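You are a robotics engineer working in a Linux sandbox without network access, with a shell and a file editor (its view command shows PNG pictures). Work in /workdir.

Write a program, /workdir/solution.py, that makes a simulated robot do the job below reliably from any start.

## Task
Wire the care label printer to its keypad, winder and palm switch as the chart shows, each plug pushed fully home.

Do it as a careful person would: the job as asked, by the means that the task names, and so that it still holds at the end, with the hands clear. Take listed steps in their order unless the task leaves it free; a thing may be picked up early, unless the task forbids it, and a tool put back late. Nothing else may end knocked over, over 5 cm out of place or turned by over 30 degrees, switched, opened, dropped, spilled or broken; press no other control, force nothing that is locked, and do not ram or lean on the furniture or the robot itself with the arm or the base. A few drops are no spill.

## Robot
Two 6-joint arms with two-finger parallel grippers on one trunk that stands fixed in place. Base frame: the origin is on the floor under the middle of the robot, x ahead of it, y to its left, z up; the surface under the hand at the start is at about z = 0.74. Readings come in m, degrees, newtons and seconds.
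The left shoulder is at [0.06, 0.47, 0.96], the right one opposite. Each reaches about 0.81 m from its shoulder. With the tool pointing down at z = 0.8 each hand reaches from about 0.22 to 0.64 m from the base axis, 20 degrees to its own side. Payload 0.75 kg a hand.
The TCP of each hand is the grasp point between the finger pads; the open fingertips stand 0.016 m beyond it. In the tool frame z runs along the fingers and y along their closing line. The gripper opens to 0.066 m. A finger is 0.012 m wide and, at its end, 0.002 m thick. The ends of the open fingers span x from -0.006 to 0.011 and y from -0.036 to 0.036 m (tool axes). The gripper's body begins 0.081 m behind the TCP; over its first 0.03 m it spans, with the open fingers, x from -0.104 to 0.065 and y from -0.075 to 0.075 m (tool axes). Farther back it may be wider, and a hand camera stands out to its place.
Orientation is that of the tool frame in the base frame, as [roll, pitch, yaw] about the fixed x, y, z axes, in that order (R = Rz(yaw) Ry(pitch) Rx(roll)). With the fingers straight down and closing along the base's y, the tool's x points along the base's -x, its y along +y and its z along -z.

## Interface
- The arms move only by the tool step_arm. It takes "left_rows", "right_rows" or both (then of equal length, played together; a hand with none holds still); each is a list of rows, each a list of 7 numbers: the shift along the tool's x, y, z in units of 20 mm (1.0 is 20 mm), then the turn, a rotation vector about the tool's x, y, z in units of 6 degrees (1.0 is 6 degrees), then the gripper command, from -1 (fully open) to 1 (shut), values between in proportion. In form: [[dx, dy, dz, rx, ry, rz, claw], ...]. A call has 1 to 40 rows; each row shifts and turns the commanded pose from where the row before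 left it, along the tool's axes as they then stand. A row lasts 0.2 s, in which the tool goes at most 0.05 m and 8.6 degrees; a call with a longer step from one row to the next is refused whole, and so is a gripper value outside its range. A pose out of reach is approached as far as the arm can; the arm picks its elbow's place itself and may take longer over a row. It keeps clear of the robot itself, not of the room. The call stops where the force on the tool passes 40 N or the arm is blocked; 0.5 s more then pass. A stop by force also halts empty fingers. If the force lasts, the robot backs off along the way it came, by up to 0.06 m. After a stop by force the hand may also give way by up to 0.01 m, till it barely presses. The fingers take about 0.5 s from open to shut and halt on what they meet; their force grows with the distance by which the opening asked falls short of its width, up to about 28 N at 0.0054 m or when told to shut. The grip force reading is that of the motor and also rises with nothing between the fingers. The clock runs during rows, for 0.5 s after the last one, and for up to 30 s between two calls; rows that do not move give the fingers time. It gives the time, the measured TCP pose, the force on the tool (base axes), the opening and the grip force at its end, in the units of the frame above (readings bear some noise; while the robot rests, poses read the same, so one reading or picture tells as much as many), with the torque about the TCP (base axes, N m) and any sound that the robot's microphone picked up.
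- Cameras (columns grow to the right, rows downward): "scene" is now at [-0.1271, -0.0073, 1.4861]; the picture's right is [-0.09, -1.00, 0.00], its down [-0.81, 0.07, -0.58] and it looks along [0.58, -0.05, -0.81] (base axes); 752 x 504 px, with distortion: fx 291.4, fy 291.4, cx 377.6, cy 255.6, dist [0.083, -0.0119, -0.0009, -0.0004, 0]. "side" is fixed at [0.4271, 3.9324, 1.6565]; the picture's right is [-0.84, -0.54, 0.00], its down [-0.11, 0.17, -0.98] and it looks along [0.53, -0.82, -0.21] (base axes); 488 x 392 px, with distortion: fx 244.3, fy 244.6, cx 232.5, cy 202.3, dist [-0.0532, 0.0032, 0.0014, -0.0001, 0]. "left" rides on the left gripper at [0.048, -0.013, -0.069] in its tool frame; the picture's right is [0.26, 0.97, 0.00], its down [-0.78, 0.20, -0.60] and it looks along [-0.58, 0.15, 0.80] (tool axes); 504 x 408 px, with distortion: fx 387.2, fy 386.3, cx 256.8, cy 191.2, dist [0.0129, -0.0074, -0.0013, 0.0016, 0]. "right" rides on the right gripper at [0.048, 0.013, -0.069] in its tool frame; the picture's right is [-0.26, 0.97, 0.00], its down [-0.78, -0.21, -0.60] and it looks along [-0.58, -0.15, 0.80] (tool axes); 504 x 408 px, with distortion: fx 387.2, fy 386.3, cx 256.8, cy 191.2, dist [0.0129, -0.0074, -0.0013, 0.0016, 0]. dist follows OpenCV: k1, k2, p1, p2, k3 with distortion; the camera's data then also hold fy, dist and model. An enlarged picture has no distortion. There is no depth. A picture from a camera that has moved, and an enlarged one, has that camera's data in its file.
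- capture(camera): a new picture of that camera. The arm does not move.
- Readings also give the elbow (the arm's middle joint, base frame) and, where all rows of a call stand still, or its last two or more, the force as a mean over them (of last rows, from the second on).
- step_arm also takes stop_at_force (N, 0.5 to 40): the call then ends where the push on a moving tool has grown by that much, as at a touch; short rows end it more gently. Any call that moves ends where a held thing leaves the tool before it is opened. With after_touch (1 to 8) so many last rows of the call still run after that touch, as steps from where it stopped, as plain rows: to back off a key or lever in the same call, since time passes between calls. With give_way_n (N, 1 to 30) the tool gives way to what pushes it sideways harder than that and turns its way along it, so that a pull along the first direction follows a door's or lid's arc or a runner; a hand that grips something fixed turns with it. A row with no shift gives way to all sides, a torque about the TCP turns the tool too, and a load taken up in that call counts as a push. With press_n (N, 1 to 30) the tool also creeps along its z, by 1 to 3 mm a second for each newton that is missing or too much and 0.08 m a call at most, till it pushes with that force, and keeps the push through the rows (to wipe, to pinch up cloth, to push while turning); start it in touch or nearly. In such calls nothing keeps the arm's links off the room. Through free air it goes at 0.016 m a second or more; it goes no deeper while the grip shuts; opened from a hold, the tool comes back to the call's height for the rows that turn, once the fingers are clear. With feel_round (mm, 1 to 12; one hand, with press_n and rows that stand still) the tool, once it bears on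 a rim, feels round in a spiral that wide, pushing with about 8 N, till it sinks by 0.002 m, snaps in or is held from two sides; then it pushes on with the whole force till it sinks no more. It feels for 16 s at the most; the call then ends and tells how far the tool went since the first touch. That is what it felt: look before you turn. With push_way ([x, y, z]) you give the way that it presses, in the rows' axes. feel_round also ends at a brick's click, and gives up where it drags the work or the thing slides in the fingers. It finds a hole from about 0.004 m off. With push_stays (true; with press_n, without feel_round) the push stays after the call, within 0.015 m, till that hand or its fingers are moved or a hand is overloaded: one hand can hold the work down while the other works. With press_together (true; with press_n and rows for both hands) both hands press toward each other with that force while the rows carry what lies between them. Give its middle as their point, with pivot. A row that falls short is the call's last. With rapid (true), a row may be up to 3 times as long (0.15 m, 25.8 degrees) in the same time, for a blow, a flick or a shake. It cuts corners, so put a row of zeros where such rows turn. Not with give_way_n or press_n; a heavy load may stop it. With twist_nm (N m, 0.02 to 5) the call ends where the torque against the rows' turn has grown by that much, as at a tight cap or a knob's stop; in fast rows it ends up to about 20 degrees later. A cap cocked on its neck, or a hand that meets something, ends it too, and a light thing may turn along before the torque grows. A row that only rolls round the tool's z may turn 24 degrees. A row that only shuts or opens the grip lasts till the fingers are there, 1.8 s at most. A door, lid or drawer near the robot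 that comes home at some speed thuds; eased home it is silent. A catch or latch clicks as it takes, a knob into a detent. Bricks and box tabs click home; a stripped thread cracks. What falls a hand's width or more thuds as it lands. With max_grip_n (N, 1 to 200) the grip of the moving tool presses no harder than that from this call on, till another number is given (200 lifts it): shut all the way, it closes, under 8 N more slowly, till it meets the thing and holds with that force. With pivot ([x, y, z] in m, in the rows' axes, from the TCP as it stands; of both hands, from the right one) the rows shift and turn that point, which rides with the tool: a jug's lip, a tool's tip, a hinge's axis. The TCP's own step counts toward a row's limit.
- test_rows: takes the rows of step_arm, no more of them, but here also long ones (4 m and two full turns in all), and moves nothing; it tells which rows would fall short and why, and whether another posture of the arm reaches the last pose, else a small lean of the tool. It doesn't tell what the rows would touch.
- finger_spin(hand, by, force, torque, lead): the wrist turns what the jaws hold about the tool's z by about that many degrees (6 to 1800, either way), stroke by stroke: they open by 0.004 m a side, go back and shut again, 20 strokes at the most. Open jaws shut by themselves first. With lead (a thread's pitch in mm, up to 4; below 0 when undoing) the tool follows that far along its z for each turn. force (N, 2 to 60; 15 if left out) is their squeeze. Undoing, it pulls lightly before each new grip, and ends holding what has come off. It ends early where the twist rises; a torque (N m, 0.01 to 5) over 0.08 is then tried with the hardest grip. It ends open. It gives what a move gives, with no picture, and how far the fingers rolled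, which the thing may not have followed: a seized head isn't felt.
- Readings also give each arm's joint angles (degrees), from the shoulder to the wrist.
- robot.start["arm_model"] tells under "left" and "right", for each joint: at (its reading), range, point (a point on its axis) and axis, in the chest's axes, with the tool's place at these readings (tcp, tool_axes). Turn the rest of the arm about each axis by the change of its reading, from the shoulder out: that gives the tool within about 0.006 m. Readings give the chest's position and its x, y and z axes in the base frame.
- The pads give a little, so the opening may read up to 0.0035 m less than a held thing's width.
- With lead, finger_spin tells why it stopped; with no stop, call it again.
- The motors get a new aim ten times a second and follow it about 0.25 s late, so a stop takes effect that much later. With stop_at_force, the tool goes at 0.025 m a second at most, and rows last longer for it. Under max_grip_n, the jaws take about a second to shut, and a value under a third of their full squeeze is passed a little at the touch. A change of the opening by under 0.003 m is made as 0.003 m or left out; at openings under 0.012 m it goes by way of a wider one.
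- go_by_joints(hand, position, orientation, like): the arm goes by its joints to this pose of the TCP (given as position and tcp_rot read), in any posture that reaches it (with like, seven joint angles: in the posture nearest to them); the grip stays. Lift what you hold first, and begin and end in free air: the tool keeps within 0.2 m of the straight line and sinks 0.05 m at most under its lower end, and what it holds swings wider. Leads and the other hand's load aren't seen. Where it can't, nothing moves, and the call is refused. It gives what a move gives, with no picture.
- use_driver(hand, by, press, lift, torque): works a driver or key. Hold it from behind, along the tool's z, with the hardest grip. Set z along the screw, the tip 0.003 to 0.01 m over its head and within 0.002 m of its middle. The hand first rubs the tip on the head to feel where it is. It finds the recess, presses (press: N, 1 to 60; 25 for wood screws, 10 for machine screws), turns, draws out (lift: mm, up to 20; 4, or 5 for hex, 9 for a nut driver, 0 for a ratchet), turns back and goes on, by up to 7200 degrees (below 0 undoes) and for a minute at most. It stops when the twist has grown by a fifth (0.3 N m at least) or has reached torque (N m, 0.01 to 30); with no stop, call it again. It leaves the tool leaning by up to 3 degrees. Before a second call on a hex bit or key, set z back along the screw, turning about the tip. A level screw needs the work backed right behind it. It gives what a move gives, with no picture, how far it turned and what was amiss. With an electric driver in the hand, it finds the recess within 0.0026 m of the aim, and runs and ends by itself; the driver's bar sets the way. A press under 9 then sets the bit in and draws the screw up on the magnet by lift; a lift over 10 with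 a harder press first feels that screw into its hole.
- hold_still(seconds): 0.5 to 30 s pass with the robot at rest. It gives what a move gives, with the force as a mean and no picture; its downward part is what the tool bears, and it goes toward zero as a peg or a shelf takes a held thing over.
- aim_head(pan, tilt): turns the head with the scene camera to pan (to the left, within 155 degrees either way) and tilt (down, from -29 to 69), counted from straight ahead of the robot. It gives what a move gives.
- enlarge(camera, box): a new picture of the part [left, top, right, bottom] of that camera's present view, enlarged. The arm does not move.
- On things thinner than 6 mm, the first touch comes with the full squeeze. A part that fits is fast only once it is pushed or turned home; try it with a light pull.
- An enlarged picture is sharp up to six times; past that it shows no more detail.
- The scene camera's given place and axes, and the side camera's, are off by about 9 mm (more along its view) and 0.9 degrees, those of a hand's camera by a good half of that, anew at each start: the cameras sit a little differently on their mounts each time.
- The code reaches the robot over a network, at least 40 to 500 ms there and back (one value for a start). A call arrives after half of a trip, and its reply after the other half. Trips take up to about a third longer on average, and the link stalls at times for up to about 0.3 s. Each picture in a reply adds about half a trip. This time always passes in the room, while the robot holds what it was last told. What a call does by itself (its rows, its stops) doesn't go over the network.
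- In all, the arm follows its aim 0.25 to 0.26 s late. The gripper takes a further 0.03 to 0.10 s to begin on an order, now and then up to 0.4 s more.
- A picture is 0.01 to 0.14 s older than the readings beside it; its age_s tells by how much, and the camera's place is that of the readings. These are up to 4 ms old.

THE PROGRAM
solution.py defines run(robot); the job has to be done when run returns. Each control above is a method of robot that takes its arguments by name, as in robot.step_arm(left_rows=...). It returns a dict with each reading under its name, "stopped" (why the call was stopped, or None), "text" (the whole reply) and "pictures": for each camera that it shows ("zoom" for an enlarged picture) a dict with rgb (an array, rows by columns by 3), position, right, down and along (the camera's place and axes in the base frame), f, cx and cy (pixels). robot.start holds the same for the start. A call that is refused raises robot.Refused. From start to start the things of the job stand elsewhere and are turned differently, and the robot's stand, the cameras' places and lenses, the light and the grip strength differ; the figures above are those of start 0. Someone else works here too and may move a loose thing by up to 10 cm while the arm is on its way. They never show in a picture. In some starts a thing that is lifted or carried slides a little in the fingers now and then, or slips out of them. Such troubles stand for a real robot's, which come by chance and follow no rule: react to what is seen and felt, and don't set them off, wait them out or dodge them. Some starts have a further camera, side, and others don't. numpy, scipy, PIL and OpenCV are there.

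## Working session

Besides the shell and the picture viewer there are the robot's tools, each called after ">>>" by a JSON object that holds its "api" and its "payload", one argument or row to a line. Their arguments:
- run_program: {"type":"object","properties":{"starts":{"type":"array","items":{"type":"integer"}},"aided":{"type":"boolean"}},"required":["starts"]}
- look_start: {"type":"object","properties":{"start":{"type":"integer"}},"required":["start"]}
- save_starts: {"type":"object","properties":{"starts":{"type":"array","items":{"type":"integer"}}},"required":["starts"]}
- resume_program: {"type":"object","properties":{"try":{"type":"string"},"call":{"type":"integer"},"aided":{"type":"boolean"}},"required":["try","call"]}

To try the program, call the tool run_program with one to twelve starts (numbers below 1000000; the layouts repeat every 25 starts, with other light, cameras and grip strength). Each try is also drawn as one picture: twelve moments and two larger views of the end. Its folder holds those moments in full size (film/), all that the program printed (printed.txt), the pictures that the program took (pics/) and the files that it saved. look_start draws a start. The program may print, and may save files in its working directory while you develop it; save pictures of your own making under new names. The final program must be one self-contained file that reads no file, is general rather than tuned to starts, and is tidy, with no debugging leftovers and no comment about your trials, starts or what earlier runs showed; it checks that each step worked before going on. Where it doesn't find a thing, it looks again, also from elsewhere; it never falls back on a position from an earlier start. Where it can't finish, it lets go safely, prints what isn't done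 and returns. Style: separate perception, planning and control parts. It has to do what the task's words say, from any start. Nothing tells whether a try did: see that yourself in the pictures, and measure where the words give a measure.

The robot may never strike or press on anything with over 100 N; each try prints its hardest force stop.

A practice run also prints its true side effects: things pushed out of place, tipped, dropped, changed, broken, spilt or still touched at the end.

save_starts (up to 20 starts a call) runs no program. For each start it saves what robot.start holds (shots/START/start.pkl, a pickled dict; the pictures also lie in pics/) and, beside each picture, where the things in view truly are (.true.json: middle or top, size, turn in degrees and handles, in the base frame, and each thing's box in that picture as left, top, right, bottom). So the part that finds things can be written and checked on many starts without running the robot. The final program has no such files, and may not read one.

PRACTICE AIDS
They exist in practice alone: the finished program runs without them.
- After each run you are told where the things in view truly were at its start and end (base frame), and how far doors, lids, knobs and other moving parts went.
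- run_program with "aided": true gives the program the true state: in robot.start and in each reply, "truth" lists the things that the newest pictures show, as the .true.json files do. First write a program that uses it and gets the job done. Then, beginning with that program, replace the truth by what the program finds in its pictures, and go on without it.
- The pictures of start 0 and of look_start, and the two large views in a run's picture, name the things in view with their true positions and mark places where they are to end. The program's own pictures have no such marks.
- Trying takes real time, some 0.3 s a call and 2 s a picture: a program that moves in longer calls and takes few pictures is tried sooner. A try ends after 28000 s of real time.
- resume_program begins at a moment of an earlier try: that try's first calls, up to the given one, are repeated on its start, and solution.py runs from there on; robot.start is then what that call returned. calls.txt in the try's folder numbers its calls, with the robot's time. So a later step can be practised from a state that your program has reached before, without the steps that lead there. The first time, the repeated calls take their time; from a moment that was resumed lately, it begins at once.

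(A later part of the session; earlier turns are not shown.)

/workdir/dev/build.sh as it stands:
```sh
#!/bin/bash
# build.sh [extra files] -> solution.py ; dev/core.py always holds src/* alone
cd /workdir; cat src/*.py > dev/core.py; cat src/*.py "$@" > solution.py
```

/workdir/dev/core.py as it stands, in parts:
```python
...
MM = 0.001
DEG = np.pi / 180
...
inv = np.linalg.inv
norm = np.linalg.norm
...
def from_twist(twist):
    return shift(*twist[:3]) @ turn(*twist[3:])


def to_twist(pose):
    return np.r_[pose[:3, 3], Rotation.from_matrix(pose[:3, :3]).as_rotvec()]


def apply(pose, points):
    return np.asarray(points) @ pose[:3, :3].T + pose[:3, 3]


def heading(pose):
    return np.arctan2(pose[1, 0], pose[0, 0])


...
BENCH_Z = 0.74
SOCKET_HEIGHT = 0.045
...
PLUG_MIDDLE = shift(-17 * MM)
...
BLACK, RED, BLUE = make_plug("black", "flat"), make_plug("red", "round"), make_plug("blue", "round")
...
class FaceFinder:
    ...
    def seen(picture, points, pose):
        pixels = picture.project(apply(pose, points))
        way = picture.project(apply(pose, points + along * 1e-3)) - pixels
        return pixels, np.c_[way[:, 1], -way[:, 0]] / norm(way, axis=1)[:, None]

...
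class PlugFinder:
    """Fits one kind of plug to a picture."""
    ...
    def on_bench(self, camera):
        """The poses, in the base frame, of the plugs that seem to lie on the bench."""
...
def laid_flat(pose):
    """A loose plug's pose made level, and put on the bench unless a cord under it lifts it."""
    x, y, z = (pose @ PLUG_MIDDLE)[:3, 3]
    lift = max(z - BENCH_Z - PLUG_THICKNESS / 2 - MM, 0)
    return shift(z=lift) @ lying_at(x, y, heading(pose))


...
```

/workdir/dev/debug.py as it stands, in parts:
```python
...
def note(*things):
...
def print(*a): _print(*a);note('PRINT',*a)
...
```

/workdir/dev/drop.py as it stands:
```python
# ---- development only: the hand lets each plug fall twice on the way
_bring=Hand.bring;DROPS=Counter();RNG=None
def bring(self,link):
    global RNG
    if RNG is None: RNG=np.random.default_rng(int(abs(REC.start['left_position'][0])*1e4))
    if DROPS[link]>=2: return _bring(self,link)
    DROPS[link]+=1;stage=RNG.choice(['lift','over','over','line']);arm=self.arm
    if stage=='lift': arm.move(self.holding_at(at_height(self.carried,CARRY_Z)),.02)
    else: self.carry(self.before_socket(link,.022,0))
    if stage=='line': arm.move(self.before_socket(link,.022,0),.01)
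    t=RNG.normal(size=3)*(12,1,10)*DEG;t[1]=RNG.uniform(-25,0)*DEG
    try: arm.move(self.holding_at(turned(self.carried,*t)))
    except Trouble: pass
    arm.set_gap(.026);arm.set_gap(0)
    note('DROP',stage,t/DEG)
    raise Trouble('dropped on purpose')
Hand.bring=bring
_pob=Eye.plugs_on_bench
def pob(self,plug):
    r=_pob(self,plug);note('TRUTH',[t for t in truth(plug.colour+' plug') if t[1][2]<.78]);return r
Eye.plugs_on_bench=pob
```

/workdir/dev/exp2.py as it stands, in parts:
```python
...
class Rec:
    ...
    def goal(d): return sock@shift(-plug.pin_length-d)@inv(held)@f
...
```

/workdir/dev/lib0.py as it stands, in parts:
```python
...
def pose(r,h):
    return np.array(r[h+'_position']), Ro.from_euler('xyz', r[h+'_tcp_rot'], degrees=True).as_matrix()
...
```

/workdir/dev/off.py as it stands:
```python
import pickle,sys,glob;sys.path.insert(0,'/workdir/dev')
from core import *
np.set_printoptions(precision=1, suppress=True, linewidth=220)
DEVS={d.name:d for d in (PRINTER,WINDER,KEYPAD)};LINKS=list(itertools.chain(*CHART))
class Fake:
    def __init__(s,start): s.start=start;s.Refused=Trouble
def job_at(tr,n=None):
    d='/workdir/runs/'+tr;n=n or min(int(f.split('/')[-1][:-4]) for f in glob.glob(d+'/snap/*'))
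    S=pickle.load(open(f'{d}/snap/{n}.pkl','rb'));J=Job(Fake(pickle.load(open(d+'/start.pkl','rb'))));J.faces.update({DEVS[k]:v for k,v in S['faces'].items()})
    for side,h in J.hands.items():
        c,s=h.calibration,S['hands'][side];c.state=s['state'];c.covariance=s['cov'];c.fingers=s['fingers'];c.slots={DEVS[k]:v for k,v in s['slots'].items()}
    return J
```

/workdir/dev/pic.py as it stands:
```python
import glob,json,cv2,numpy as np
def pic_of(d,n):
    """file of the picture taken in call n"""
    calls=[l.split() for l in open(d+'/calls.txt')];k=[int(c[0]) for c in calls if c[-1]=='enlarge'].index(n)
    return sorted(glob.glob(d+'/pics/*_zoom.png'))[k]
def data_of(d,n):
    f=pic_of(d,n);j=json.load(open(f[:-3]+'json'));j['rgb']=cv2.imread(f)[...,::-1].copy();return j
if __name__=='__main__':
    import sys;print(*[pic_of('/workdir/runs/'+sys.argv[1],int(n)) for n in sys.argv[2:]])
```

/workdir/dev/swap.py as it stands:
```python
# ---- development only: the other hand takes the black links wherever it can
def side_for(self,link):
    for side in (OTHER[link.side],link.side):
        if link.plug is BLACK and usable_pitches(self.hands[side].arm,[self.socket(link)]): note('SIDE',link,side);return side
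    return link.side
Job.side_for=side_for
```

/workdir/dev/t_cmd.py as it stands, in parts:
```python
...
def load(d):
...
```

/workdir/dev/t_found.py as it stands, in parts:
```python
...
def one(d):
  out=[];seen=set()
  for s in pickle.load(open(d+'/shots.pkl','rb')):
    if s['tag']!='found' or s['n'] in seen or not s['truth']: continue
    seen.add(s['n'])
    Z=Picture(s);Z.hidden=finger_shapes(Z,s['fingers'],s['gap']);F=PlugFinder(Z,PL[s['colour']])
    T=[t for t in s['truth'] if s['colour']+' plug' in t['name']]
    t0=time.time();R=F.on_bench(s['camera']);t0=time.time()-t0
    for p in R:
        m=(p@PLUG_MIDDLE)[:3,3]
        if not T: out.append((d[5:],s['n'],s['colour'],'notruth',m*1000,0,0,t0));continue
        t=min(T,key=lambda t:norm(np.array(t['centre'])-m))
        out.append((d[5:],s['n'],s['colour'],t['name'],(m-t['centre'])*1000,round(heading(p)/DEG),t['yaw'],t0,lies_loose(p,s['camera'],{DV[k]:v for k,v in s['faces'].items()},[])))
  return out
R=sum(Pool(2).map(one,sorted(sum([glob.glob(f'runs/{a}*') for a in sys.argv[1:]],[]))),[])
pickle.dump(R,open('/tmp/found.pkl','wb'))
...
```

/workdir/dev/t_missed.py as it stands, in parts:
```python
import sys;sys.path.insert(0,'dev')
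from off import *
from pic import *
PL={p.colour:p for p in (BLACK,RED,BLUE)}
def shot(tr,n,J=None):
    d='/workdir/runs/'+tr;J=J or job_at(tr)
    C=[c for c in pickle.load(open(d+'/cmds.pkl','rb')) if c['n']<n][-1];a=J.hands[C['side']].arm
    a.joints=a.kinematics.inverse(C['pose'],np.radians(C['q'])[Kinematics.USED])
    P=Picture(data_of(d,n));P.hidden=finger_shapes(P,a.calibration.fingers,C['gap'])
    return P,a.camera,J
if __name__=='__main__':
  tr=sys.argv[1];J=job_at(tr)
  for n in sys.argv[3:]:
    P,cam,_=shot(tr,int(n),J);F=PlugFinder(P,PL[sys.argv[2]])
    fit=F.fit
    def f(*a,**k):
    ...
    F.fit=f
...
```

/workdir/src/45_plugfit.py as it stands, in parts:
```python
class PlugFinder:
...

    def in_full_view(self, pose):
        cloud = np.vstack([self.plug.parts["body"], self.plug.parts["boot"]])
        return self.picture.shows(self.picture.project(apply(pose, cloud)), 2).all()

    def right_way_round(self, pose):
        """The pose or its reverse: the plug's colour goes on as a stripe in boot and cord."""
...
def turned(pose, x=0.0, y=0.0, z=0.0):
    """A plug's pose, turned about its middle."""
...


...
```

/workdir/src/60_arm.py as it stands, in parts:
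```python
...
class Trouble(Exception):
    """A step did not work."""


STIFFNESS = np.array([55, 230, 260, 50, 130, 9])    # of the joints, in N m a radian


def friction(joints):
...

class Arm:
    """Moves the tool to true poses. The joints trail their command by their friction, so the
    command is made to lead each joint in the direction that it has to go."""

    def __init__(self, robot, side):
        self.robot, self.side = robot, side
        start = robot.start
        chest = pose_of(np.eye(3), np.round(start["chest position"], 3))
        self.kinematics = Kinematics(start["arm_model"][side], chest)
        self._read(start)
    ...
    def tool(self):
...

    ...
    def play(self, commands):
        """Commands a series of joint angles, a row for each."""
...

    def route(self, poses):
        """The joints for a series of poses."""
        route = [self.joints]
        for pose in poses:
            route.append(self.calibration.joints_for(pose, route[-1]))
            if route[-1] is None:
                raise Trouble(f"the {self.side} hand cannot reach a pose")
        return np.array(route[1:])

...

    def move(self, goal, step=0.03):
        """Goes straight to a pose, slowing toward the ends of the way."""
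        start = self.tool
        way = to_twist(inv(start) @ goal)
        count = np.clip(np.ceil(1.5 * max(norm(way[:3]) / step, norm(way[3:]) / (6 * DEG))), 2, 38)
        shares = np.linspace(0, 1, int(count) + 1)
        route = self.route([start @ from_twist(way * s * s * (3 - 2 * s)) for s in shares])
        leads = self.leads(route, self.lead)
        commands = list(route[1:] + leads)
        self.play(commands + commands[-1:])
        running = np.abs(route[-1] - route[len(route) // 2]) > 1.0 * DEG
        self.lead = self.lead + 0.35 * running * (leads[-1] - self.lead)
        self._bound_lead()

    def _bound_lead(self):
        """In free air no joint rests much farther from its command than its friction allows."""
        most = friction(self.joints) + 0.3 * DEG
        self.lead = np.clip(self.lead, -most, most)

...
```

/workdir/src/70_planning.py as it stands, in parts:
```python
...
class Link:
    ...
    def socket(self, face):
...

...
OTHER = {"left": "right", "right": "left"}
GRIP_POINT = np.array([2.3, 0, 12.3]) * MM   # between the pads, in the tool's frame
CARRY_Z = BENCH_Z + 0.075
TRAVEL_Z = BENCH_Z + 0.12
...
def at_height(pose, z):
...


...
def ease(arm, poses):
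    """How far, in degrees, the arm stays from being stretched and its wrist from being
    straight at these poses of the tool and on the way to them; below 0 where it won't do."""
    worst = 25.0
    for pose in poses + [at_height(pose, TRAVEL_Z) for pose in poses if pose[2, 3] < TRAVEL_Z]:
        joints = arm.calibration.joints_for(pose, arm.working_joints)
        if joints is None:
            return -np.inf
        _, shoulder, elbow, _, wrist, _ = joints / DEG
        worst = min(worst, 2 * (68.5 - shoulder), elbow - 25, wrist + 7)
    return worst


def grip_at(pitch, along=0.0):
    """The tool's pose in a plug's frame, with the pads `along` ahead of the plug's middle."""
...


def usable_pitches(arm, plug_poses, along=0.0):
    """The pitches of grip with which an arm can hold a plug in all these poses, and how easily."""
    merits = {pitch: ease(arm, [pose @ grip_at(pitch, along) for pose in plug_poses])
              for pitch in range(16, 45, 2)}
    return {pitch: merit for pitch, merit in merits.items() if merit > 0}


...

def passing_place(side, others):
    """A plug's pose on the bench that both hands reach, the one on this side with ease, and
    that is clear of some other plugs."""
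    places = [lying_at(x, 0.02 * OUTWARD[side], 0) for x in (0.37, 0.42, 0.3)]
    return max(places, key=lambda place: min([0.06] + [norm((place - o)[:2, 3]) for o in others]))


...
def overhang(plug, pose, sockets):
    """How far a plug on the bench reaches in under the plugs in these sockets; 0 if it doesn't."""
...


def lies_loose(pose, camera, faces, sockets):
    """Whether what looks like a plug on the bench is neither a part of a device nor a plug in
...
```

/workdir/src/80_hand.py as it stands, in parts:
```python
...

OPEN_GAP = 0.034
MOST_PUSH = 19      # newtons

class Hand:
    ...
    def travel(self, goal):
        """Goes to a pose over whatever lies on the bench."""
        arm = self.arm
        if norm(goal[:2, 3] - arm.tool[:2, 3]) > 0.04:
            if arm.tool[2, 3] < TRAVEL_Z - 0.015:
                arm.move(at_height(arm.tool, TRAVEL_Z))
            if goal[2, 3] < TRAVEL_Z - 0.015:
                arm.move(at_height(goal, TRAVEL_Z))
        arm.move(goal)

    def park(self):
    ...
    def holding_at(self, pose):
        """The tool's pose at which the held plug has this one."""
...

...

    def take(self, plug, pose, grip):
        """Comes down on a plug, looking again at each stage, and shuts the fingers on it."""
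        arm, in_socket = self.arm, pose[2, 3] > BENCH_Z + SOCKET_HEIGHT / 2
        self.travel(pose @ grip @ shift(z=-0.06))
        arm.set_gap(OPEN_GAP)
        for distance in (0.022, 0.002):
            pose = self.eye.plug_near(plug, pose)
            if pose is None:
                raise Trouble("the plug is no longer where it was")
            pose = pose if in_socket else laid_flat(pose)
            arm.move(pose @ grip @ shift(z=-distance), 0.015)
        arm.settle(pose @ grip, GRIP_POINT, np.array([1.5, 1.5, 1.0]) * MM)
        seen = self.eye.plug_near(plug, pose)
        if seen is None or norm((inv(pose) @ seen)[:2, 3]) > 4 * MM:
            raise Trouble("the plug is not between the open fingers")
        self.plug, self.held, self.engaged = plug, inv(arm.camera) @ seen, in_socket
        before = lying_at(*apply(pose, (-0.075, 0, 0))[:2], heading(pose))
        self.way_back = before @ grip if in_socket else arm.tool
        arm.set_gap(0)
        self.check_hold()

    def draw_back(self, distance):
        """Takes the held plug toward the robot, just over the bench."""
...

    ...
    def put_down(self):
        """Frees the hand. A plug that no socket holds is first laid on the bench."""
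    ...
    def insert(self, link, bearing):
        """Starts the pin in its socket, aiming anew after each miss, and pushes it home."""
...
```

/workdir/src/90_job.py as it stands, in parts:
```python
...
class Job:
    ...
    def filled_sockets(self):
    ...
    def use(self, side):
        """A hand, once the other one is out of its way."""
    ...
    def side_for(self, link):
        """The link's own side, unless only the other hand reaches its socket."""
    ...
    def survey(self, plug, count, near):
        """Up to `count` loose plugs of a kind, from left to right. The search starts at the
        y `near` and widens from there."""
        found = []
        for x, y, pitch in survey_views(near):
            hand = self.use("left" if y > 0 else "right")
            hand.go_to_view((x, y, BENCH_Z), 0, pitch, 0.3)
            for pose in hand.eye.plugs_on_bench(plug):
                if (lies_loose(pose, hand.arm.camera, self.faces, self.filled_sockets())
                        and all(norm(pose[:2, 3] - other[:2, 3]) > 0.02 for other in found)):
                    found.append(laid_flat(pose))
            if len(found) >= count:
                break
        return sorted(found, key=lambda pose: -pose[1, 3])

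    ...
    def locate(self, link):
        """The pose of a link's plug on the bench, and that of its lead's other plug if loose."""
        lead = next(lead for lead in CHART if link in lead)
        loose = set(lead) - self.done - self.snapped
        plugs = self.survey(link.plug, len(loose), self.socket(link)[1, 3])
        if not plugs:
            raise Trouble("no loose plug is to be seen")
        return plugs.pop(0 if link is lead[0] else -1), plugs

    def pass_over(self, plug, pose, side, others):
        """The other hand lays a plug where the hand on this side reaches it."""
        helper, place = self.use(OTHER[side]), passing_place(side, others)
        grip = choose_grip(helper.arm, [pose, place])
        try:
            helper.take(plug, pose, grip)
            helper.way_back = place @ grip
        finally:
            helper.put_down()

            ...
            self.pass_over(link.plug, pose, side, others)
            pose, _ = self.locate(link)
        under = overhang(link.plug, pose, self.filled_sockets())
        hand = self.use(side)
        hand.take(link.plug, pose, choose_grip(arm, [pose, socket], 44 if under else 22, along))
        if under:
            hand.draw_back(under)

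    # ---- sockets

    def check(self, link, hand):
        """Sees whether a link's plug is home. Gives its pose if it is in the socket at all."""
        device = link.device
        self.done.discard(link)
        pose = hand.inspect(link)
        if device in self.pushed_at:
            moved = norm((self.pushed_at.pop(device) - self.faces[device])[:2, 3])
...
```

View /workdir/v/a.png

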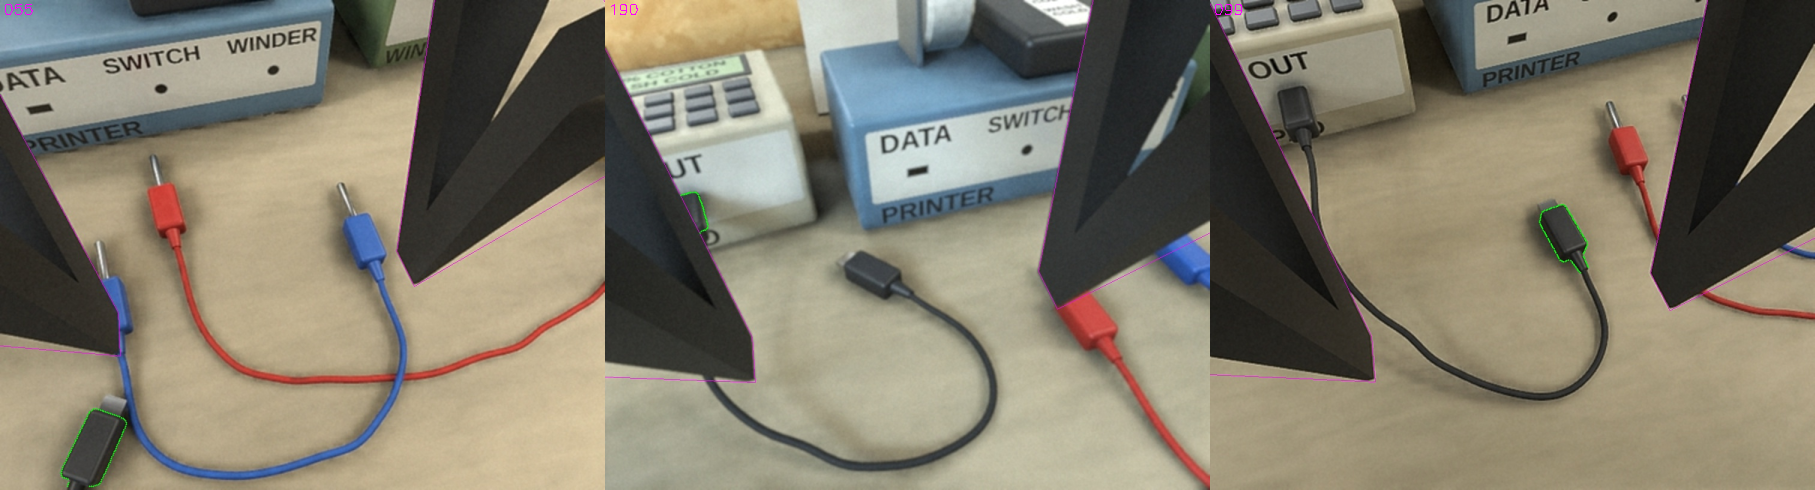

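```bash
cd /workdir; python3 - <<'E'
import re
def sub(p,a,b):
    s=open(p).read();assert s.count(a)==1,(p,a,s.count(a));open(p,'w').write(s.replace(a,b))
sub('src/45_plugfit.py','''    def in_full_view(self, pose):
        cloud = np.vstack([self.plug.parts["body"], self.plug.parts["boot"]])
        return''','''    def in_full_view(self, pose):
        """Whether the body is in the picture, and the boot would be at either end of it."""
        boot = self.plug.parts["boot"]
        cloud = np.vstack([self.plug.parts["body"], boot, apply(turned(np.eye(4), z=np.pi), boot)])
        return''')
# arm
sub('src/60_arm.py','''    """A step did not work."""
''','''    """A step did not work."""


class OutOfReach(Trouble):
    """A way has a pose that the arm cannot take."""
''')
sub('src/60_arm.py','raise Trouble(f"the {self.side} hand cannot reach a pose")','raise OutOfReach(f"the {self.side} hand cannot reach a pose")')
sub('src/60_arm.py','''    def route(self, poses):
        """The joints for a series of poses."""
        route = [self.joints]
''','''    def route(self, poses, near=None):
        """The joints for a series of poses, beginning near to the present or the given ones."""
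        route = [self.joints if near is None else near]
''')
s=open('src/60_arm.py').read();a=s.index('    def move(self');b=s.index('    def _bound_lead')
s=s[:a]+'''    def follow(self, route):
        leads = self.leads(route, self.lead)
        commands = list(route[1:] + leads)
        self.play(commands + commands[-1:])
        running = np.abs(route[-1] - route[len(route) // 2]) > 1.0 * DEG
        self.lead = self.lead + 0.35 * running * (leads[-1] - self.lead)
        self._bound_lead()

    def move(self, goal, step=0.03):
        """Goes straight to a pose."""
        start = self.tool
        way = to_twist(inv(start) @ goal)
        count = np.clip(np.ceil(1.5 * max(norm(way[:3]) / step, norm(way[3:]) / (6 * DEG))), 2, 38)
        self.follow(self.route([start @ from_twist(way * s) for s in gentle_shares(int(count))]))

    def cross(self, goal):
        """Goes to a pose through free air: straight or, failing that, all joints turning evenly."""
        try:
            self.move(goal)
        except OutOfReach:
            end = self.route([goal], self.working_joints)[0]
            self.follow(self.joints + np.outer(gentle_shares(38), end - self.joints))

'''+s[b:]
s=s.replace('''class Arm:
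''','''def gentle_shares(steps):
    """The shares of a way at each step of a move that starts and ends slowly."""
    shares = np.linspace(0, 1, steps + 1)
    return shares ** 2 * (3 - 2 * shares)


class Arm:
''')
open('src/60_arm.py','w').write(s)
sub('src/80_hand.py','''        if norm(goal[:2, 3] - arm.tool[:2, 3]) > 0.04:
            if arm.tool[2, 3] < TRAVEL_Z - 0.015:
                arm.move(at_height(arm.tool, TRAVEL_Z))
            if goal[2, 3] < TRAVEL_Z - 0.015:
                arm.move(at_height(goal, TRAVEL_Z))
        arm.move(goal)
''','''        if norm(goal[:2, 3] - arm.tool[:2, 3]) > 0.04:
            if arm.tool[2, 3] < TRAVEL_Z - 0.015:
                arm.cross(at_height(arm.tool, TRAVEL_Z))
            if goal[2, 3] < TRAVEL_Z - 0.015:
                arm.cross(at_height(goal, TRAVEL_Z))
        arm.cross(goal)
''')
# planning
sub('src/70_planning.py','''    """How far, in degrees, the arm stays from being stretched and its wrist from being
    straight at these poses of the tool and on the way to them; below 0 where it won't do."""''','''    """How far, in degrees, the arm stays from being stretched and its wrist from being straight
    or wound up, at these poses of the tool and on the way to them; below 0 where it won't do."""''')
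sub('src/70_planning.py','''        _, shoulder, elbow, _, wrist, _ = joints / DEG
        worst = min(worst, 2 * (68.5 - shoulder), elbow - 25, wrist + 7)''','''        _, shoulder, elbow, _, wrist, spin = joints / DEG
        worst = min(worst, 2 * (68.5 - shoulder), elbow - 25, wrist + 7, 160 - abs(spin))''')
s=open('src/70_planning.py').read();a=s.index('def usable_pitches');b=s.index('def passing_place')
s=s[:a]+'''def obstacles_at(faces, sockets):
    """The devices, and the plugs in these sockets, as boxes: a frame and two corners in it."""
    return ([(face, (0, -device.width / 2 * MM, -SOCKET_HEIGHT),
              (0.12, device.width / 2 * MM, SOCKET_HEIGHT)) for device, face in faces.items()]
            + [(socket, (-0.052, -0.009, -0.009), (0, 0.009, 0.009)) for socket in sockets])


def room_for(tool, obstacles):
    """How far the front of the open fingers, which widen toward the hand, is from some boxes."""
    rise, share = (grid.ravel() for grid in np.meshgrid(np.linspace(0, 0.12, 25),
                                                        np.linspace(-1, 1, 15)))
    front = np.c_[-0.002 - 0.35 * rise, share * (OPEN_GAP / 2 + 0.003 + 0.4 * rise), 0.016 - rise]
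    room = np.inf
    for frame, low, high in obstacles:
        points = apply(inv(frame) @ tool, front)
        room = min(room, np.maximum(low - points, points - high).max(axis=1).min())
    return room


def choose_grip(arm, plug_poses, obstacles=(), liked_along=0.0):
    """The grip that suits an arm best in all these poses of a plug and, in the first of them,
    leaves the fingers room; None if the arm has none."""
    best, most = None, -np.inf
    for pitch, along in itertools.product(range(16, 45, 2), {liked_along, -5 * MM, -9 * MM}):
        grip = grip_at(pitch, along)
        lack = max(5 * MM - room_for(plug_poses[0] @ grip, obstacles), 0)
        cost = (pitch - 22) ** 2 / 30 + (abs(along - liked_along) + 5 * lack) / MM
        if MOST_EASE - cost > most:
            merit = ease(arm, [pose @ grip for pose in plug_poses])
            if merit > 0 and merit - cost > most:
                best, most = grip, merit - cost
    return best


'''+s[b:]
s=s.replace('    worst = 25.0\n','    worst = MOST_EASE\n').replace('''CARRY_Z = BENCH_Z''','''OPEN_GAP = 0.034                             # of the fingers as they come down on a plug
MOST_EASE = 25.0
CARRY_Z = BENCH_Z''')
open('src/70_planning.py','w').write(s)
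sub('src/80_hand.py','OPEN_GAP = 0.034\n','')
E
grep -n "usable_pitches\|choose_grip" src/*.py dev/swap.py dev/drop.py; python3 - <<'E'
import pickle,numpy as np
s=pickle.load(open('/workdir/shots/0/start.pkl','rb'));print(s['arm_model']['left']['range'])
E
```

```text
src/70_planning.py:105:def choose_grip(arm, plug_poses, obstacles=(), liked_along=0.0):
src/90_job.py:47:                and usable_pitches(self.hands[side].arm, [self.socket(link)])]
src/90_job.py:87:        grip = choose_grip(helper.arm, [pose, place])
src/90_job.py:99:        if not usable_pitches(arm, [pose, socket], along):
src/90_job.py:104:        hand.take(link.plug, pose, choose_grip(arm, [pose, socket], 44 if under else 22, along))
src/90_job.py:140:                hand.take(link.plug, pose, choose_grip(hand.arm, [hand.socket(link)]))
dev/swap.py:4:        if link.plug is BLACK and usable_pitches(self.hands[side].arm,[self.socket(link)]): note('SIDE',link,side);return side
[[-175.0, 175.0], [-104.0, 70.0], [0.0, 0.0], [2.0, 178.0], [-175.0, 175.0], [-105.0, 126.0], [-175.0, 175.0]]
```

```bash
cd /workdir; python3 - <<'E'
def sub(p,a,b):
    s=open(p).read();assert s.count(a)==1,(p,a,s.count(a));open(p,'w').write(s.replace(a,b))
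sub('src/70_planning.py','''        cost = (pitch - 22) ** 2 / 30 + (abs(along - liked_along) + 5 * lack) / MM
''','''        off = abs(pitch - BEST_PITCH)
        cost = off * (0.3 + off / 40) + (abs(along - liked_along) + 5 * lack) / MM
''')
sub('src/70_planning.py','MOST_EASE = 25.0\n','''BEST_PITCH = 22                              # of the tool against a held plug, in degrees
MOST_EASE = 25.0
''')
sub('src/80_hand.py','''    def take(self, plug, pose, grip):
        """Comes down on a plug, looking again at each stage, and shuts the fingers on it."""
        arm, in_socket = self.arm, pose[2, 3] > BENCH_Z + SOCKET_HEIGHT / 2
''','''    def reaches(self, *plug_poses):
        return choose_grip(self.arm, plug_poses) is not None

    def take(self, plug, pose, goal, obstacles=(), along=0.0):
        """Comes down on a plug, looking again at each stage, and shuts the fingers on it with a
        grip that also suits its goal."""
        arm, in_socket = self.arm, pose[2, 3] > BENCH_Z + SOCKET_HEIGHT / 2
        grip = choose_grip(arm, [pose, goal], obstacles, along)
        if grip is None:
            raise OutOfReach(f"the plug is out of the {arm.side} hand's reach")
        note("grip", inv(grip_at(22)) @ grip, room_for(pose @ grip, obstacles) * 1000)
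''')
sub('src/90_job.py','and usable_pitches(self.hands[side].arm, [self.socket(link)])]','and self.hands[side].reaches(self.socket(link))]')
s=open('src/90_job.py').read();a=s.index('    def pass_over');b=s.index('    # ---- sockets')
s=s[:a]+'''    def take_loose(self, side, plug, pose, goal, along=0.0):
        """Takes a plug on the bench and, if it lies under another one, draws it out."""
        hand, sockets = self.use(side), self.filled_sockets()
        hand.take(plug, pose, goal, obstacles_at(self.faces, sockets), along)
        if under := overhang(plug, pose, sockets):
            hand.draw_back(under)

    def pass_over(self, plug, pose, side, others):
        """The other hand lays a plug where the hand on this side reaches it."""
        helper, place = self.hands[OTHER[side]], passing_place(side, others)
        try:
            self.take_loose(OTHER[side], plug, pose, place)
            helper.way_back = helper.holding_at(place)
        finally:
            helper.put_down()

    def fetch(self, link, side):
        """Finds a link's plug on the bench and takes it, by another part if that went wrong."""
        socket, (pose, others) = self.socket(link), self.locate(link)
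        if not self.hands[side].reaches(pose, socket):
            self.pass_over(link.plug, pose, side, others)
            pose, _ = self.locate(link)
        along = (0, 0, -5 * MM, 5 * MM)[(self.visits[link] - 1) % 4]
        self.take_loose(side, link.plug, pose, socket, along)

'''+s[b:]
s=s.replace('hand.take(link.plug, pose, choose_grip(hand.arm, [hand.socket(link)]))','hand.take(link.plug, pose, hand.socket(link))')
open('src/90_job.py','w').write(s)
sub('dev/swap.py','usable_pitches(self.hands[side].arm,[self.socket(link)])','self.hands[side].reaches(self.socket(link))')
E
dev/build.sh dev/debug.py; cat > dev/t_grip.py <<'E'
import sys,time;sys.path.insert(0,'dev')
from off import *
# grips chosen for all plugs found in past runs
for d in sorted(sum([glob.glob(f'runs/{a}*') for a in sys.argv[1:]],[])):
    tr=d[5:];J=job_at(tr);S=pickle.load(open(d+'/shots.pkl','rb'));seen=[];out=[]
    for s in S:
        if s['tag']!='found': continue
        p=laid_flat(s['camera']@s['pose'])
        if p[2,3]>.76 or not lies_loose(p,s['camera'],J.faces,[]) or any(norm(p[:2,3]-q[:2,3])<.02 for q in seen): continue
        seen.append(p)
        L=min([l for l in LINKS if l.plug.colour==s['colour']],key=lambda l:abs(J.socket(l)[1,3]-p[1,3]))
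        side=J.side_for(L);socks=[J.socket(l) for l in LINKS[:LINKS.index(L)]];obs=obstacles_at(J.faces,socks)
        t=time.time();g=choose_grip(J.hands[side].arm,[p,J.socket(L)],obs);t=time.time()-t
        if g is None: out.append(f'{L.label}:None({p[:2,3]*1000},{heading(p)/DEG:.0f})');continue
        pitch=np.arctan2(g[0,2],-g[2,2])/DEG;al=apply(inv(PLUG_MIDDLE)@g,GRIP_POINT)[0]*1000
        out.append(f'{L.label}:{pitch:.0f}/{al:.0f}/r{room_for(p@g,obs)*1000:.0f}'+('U' if overhang(L.plug,p,socks) else ''))
    print(tr,*out,round(t,2))
E
python3 dev/t_grip.py 029 030 031 032
```

```text
029_start0 OUT:22/-0/r64 DATA:22/-0/r85 WINDER:16/-0/r121 IN:16/-0/r59 SWITCH:22/-0/r66 0.05
029_start10 OUT:22/-0/r95 DATA:22/-0/r136 WINDER:22/-0/r104 WINDER:22/-0/r69 WINDER:16/-0/r68 SWITCH:22/-0/r14 0.04
029_start13 OUT:26/0/r45 DATA:22/-0/r160 WINDER:22/-0/r79 IN:22/-0/r85 SWITCH:22/-0/r62 0.05
029_start3 OUT:22/-0/r137 DATA:22/-0/r78 WINDER:22/-0/r52 IN:16/-0/r58 SWITCH:22/-0/r28 0.04
029_start8 OUT:22/-0/r106 DATA:22/-0/r52 WINDER:22/-0/r134 WINDER:22/-0/r108 IN:22/-0/r106 SWITCH:22/-0/r68 0.04
029_start9 OUT:22/-0/r105 DATA:22/-0/r127 WINDER:16/-0/r96 WINDER:16/-0/r133 SWITCH:22/-0/r15 0.04
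030_start26 DATA:22/-0/r32 OUT:22/-0/r73 WINDER:22/-0/r47 IN:16/-0/r52 SWITCH:22/-0/r40 0.04
030_start27 OUT:22/-0/r111 DATA:22/-0/r23 WINDER:22/-0/r68 IN:26/0/r74 SWITCH:22/-0/r33 0.04
030_start29 OUT:22/-0/r166 DATA:22/-0/r139 WINDER:22/-0/r37 IN:22/-0/r79 SWITCH:22/-0/r24 0.04
030_start30 OUT:22/-0/r108 DATA:22/-0/r67 WINDER:22/-0/r87 IN:26/0/r97 SWITCH:22/-0/r41 0.04
030_start31 OUT:22/-0/r108 DATA:22/-0/r21 WINDER:22/-0/r69 IN:16/-0/r74 SWITCH:22/-0/r54 0.05
030_start32 DATA:24/0/r99 OUT:22/-0/r52 IN:18/0/r69 WINDER:22/-0/r64 SWITCH:22/-0/r39 0.04
030_start33 OUT:22/-0/r107 DATA:22/-0/r52 WINDER:22/-0/r109 WINDER:22/-0/r133 IN:20/0/r112 SWITCH:22/-0/r69 0.04
030_start38 OUT:28/-0/r47 DATA:22/-0/r159 IN:22/-0/r83 WINDER:22/-0/r78 SWITCH:22/-0/r64 0.05
031_start31 OUT:22/-0/r106 DATA:22/-0/r21 WINDER:22/-0/r70 IN:16/-0/r73 OUT:22/-0/r30 DATA:22/-0/r38 WINDER:22/-0/r52 IN:None([ 388.  -368.7],172) IN:16/-0/r45 SWITCH:22/-0/r52 SWITCH:22/-0/r17 0.05
031_start35 OUT:22/-0/r96 DATA:22/-0/r137 WINDER:22/-0/r104 WINDER:22/-0/r69 DATA:22/-0/r35 DATA:22/-0/r36 OUT:22/-0/r70 OUT:22/-0/r29 WINDER:22/-0/r55 WINDER:16/-0/r59 WINDER:16/-0/r62 IN:20/0/r40 IN:18/0/r34 IN:None([ 451.6 -352.8],-170) SWITCH:22/-0/r14 0.05
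031_start36 OUT:22/-0/r25 DATA:22/-0/r80 IN:20/0/r97 WINDER:22/-0/r57 OUT:22/-0/r13 OUT:22/-0/r28 DATA:22/-0/r23 IN:22/-0/r99 IN:16/-0/r52 WINDER:22/-0/r38 SWITCH:22/-0/r16 SWITCH:22/-0/r19 0.05
031_start39 OUT:22/-0/r67 DATA:22/-0/r50 WINDER:22/-0/r58 IN:16/-0/r76 OUT:22/-0/r12 OUT:22/-0/r31 DATA:None([ 122.7 -471.3],133) DATA:None([ 143.6 -494.5],-45) WINDER:22/-0/r39 IN:18/0/r64 IN:18/0/r44 SWITCH:22/-0/r53 SWITCH:22/-0/r23 DATA:22/-0/r28 0.04
032_start54 OUT:22/-0/r165 DATA:22/-0/r141 WINDER:22/-0/r37 IN:22/-0/r77 SWITCH:22/-0/r25 0.04
032_start57 OUT:22/-0/r52 DATA:24/0/r96 WINDER:22/-0/r64 IN:18/0/r69 WINDER:None([ 430.1 -168.4],-176) IN:None([ 438.9 -325.2],179) 0.64
032_start63 OUT:28/-0/r48 DATA:22/-0/r160 IN:22/-0/r83 WINDER:22/-0/r79 DATA:22/-0/r122 OUT:None([505.8  54.1],156) SWITCH:22/-0/r64 OUT:44/-9/r5 OUT:44/-9/r4 0.69
```

```bash
cd /workdir; python3 - <<'E'
def sub(p,a,b):
    s=open(p).read();assert s.count(a)==1,(p,a,s.count(a));open(p,'w').write(s.replace(a,b))
sub('src/90_job.py','''                        and all(norm(pose[:2, 3] - other[:2, 3]) > 0.02 for other in found)):
''','''                        and all(norm(pose[:2, 3] - other[:2, 3]) > 0.02 for other in found)
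                        and any(either.reaches(pose) for either in self.hands.values())):
''')
sub('src/90_job.py','no loose plug is to be seen','no loose plug is to be seen within reach')
E
dev/build.sh dev/debug.py; cat > dev/t_all.py <<'E'
import sys;sys.path.insert(0,'dev')
from t_missed import *
from multiprocessing import Pool
def one(tr):
    d='/workdir/runs/'+tr;J=job_at(tr);out=[]
    ns=[int(l.split()[0]) for l in open(d+'/calls.txt') if l.split()[-1]=='enlarge']
    for n in ns:
        if n<36: continue
        P,cam,_=shot(tr,n,J)
        if P.f>420 or cam[2,3]<.95: continue
        for p in PlugFinder(P,BLACK).on_bench(cam):
            if lies_loose(p,cam,J.faces,[J.socket(l) for l in LINKS]): out.append(f'{n}:{p[0,3]*1000:.0f},{p[1,3]*1000:.0f},{heading(p)/DEG:.0f}')
    print(tr,*out,flush=True)
Pool(2).map(one,sys.argv[1:],1)
E
time python3 dev/t_all.py 032_start63 031_start39 031_start36 031_start31
```

```text
032_start63 37:336,-107,-29 44:335,-107,-29 46:335,-107,-29 49:440,65,-27 101:441,66,-23 130:371,-25,-0 130:371,-25,-0 168:538,41,-24 168:536,41,-24 171:521,29,-25 182:537,40,-24 195:537,41,-24 195:536,41,-24 198:521,29,-25 209:537,40,-24 395:538,41,-24 395:536,41,-24 398:521,29,-25 409:537,40,-24 446:537,41,-24 449:521,29,-25 460:537,41,-24 497:538,41,-25 497:536,41,-24 529:535,37,-27 571:537,37,-27 596:371,-26,-1 632:529,68,-21 668:376,-21,-1 707:539,65,-19 743:371,-17,3 743:371,-17,3
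031_start39 36:445,104,10 39:468,-91,9 39:468,-91,9 51:445,104,10 54:468,-91,9 81:497,65,-6 84:468,-91,13 84:490,51,-7 84:490,51,-7 111:474,56,-10 111:473,56,-10 114:468,-91,12 114:467,43,-11 159:468,-90,14 161:469,-90,15 161:468,-91,14 173:468,-91,14 173:467,-91,14 175:470,-90,14 175:469,-91,14 196:468,-91,14 198:469,-91,14 198:469,-91,14 210:468,-90,14 210:467,-90,14 212:469,-90,15 212:469,-90,15 233:468,-91,14 233:468,-91,14 235:469,-91,14 235:469,-91,14 247:468,-91,14 249:469,-90,14 249:469,-90,14 294:469,-90,15 294:469,-90,15 378:468,-91,14 388:469,-90,15 388:469,-90,15 390:468,-90,14 441:468,-91,14 451:470,-91,14 451:469,-91,14 453:468,-90,14 502:469,-91,14 502:469,-91,14 504:468,-91,14 504:468,-91,14 514:470,-90,15 514:470,-90,15 564:469,-91,14 564:469,-91,15 591:469,-91,14 591:469,-91,14 616:469,-90,14 616:469,-90,15 669:468,-91,14 695:477,-75,23 723:489,-94,12
031_start31 38:397,144,25 38:397,144,25 41:460,-19,25 53:397,144,25 53:397,144,25 56:460,-19,24 84:485,68,-14 84:485,68,-13 87:460,-19,30 115:489,52,-17 118:459,-19,31 162:459,-19,37 176:458,-21,36 229:461,-16,45 243:461,-17,45 295:459,-85,10 295:458,-85,10 297:460,-84,11 297:459,-84,11 309:458,-86,10 309:457,-86,10 311:460,-86,11 311:459,-86,11
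031_start36 37:476,137,-23 40:384,-37,-24 50:477,137,-23 53:384,-37,-24 81:489,55,-41 84:382,-36,-7 110:485,41,-54 113:383,-38,-14 157:382,-39,7 171:381,-39,7 223:478,-89,6 225:480,-90,6 237:477,-89,7 239:479,-91,6 290:464,-81,8 304:465,-82,8 306:466,-82,8
real	8m5.320s
user	15m16.020s
sys	0m0.723s
```

```bash
cd /workdir; dev/build.sh dev/debug.py; python3 -c "import ast;ast.parse(open('solution.py').read())"
```

```text
(no output)
```

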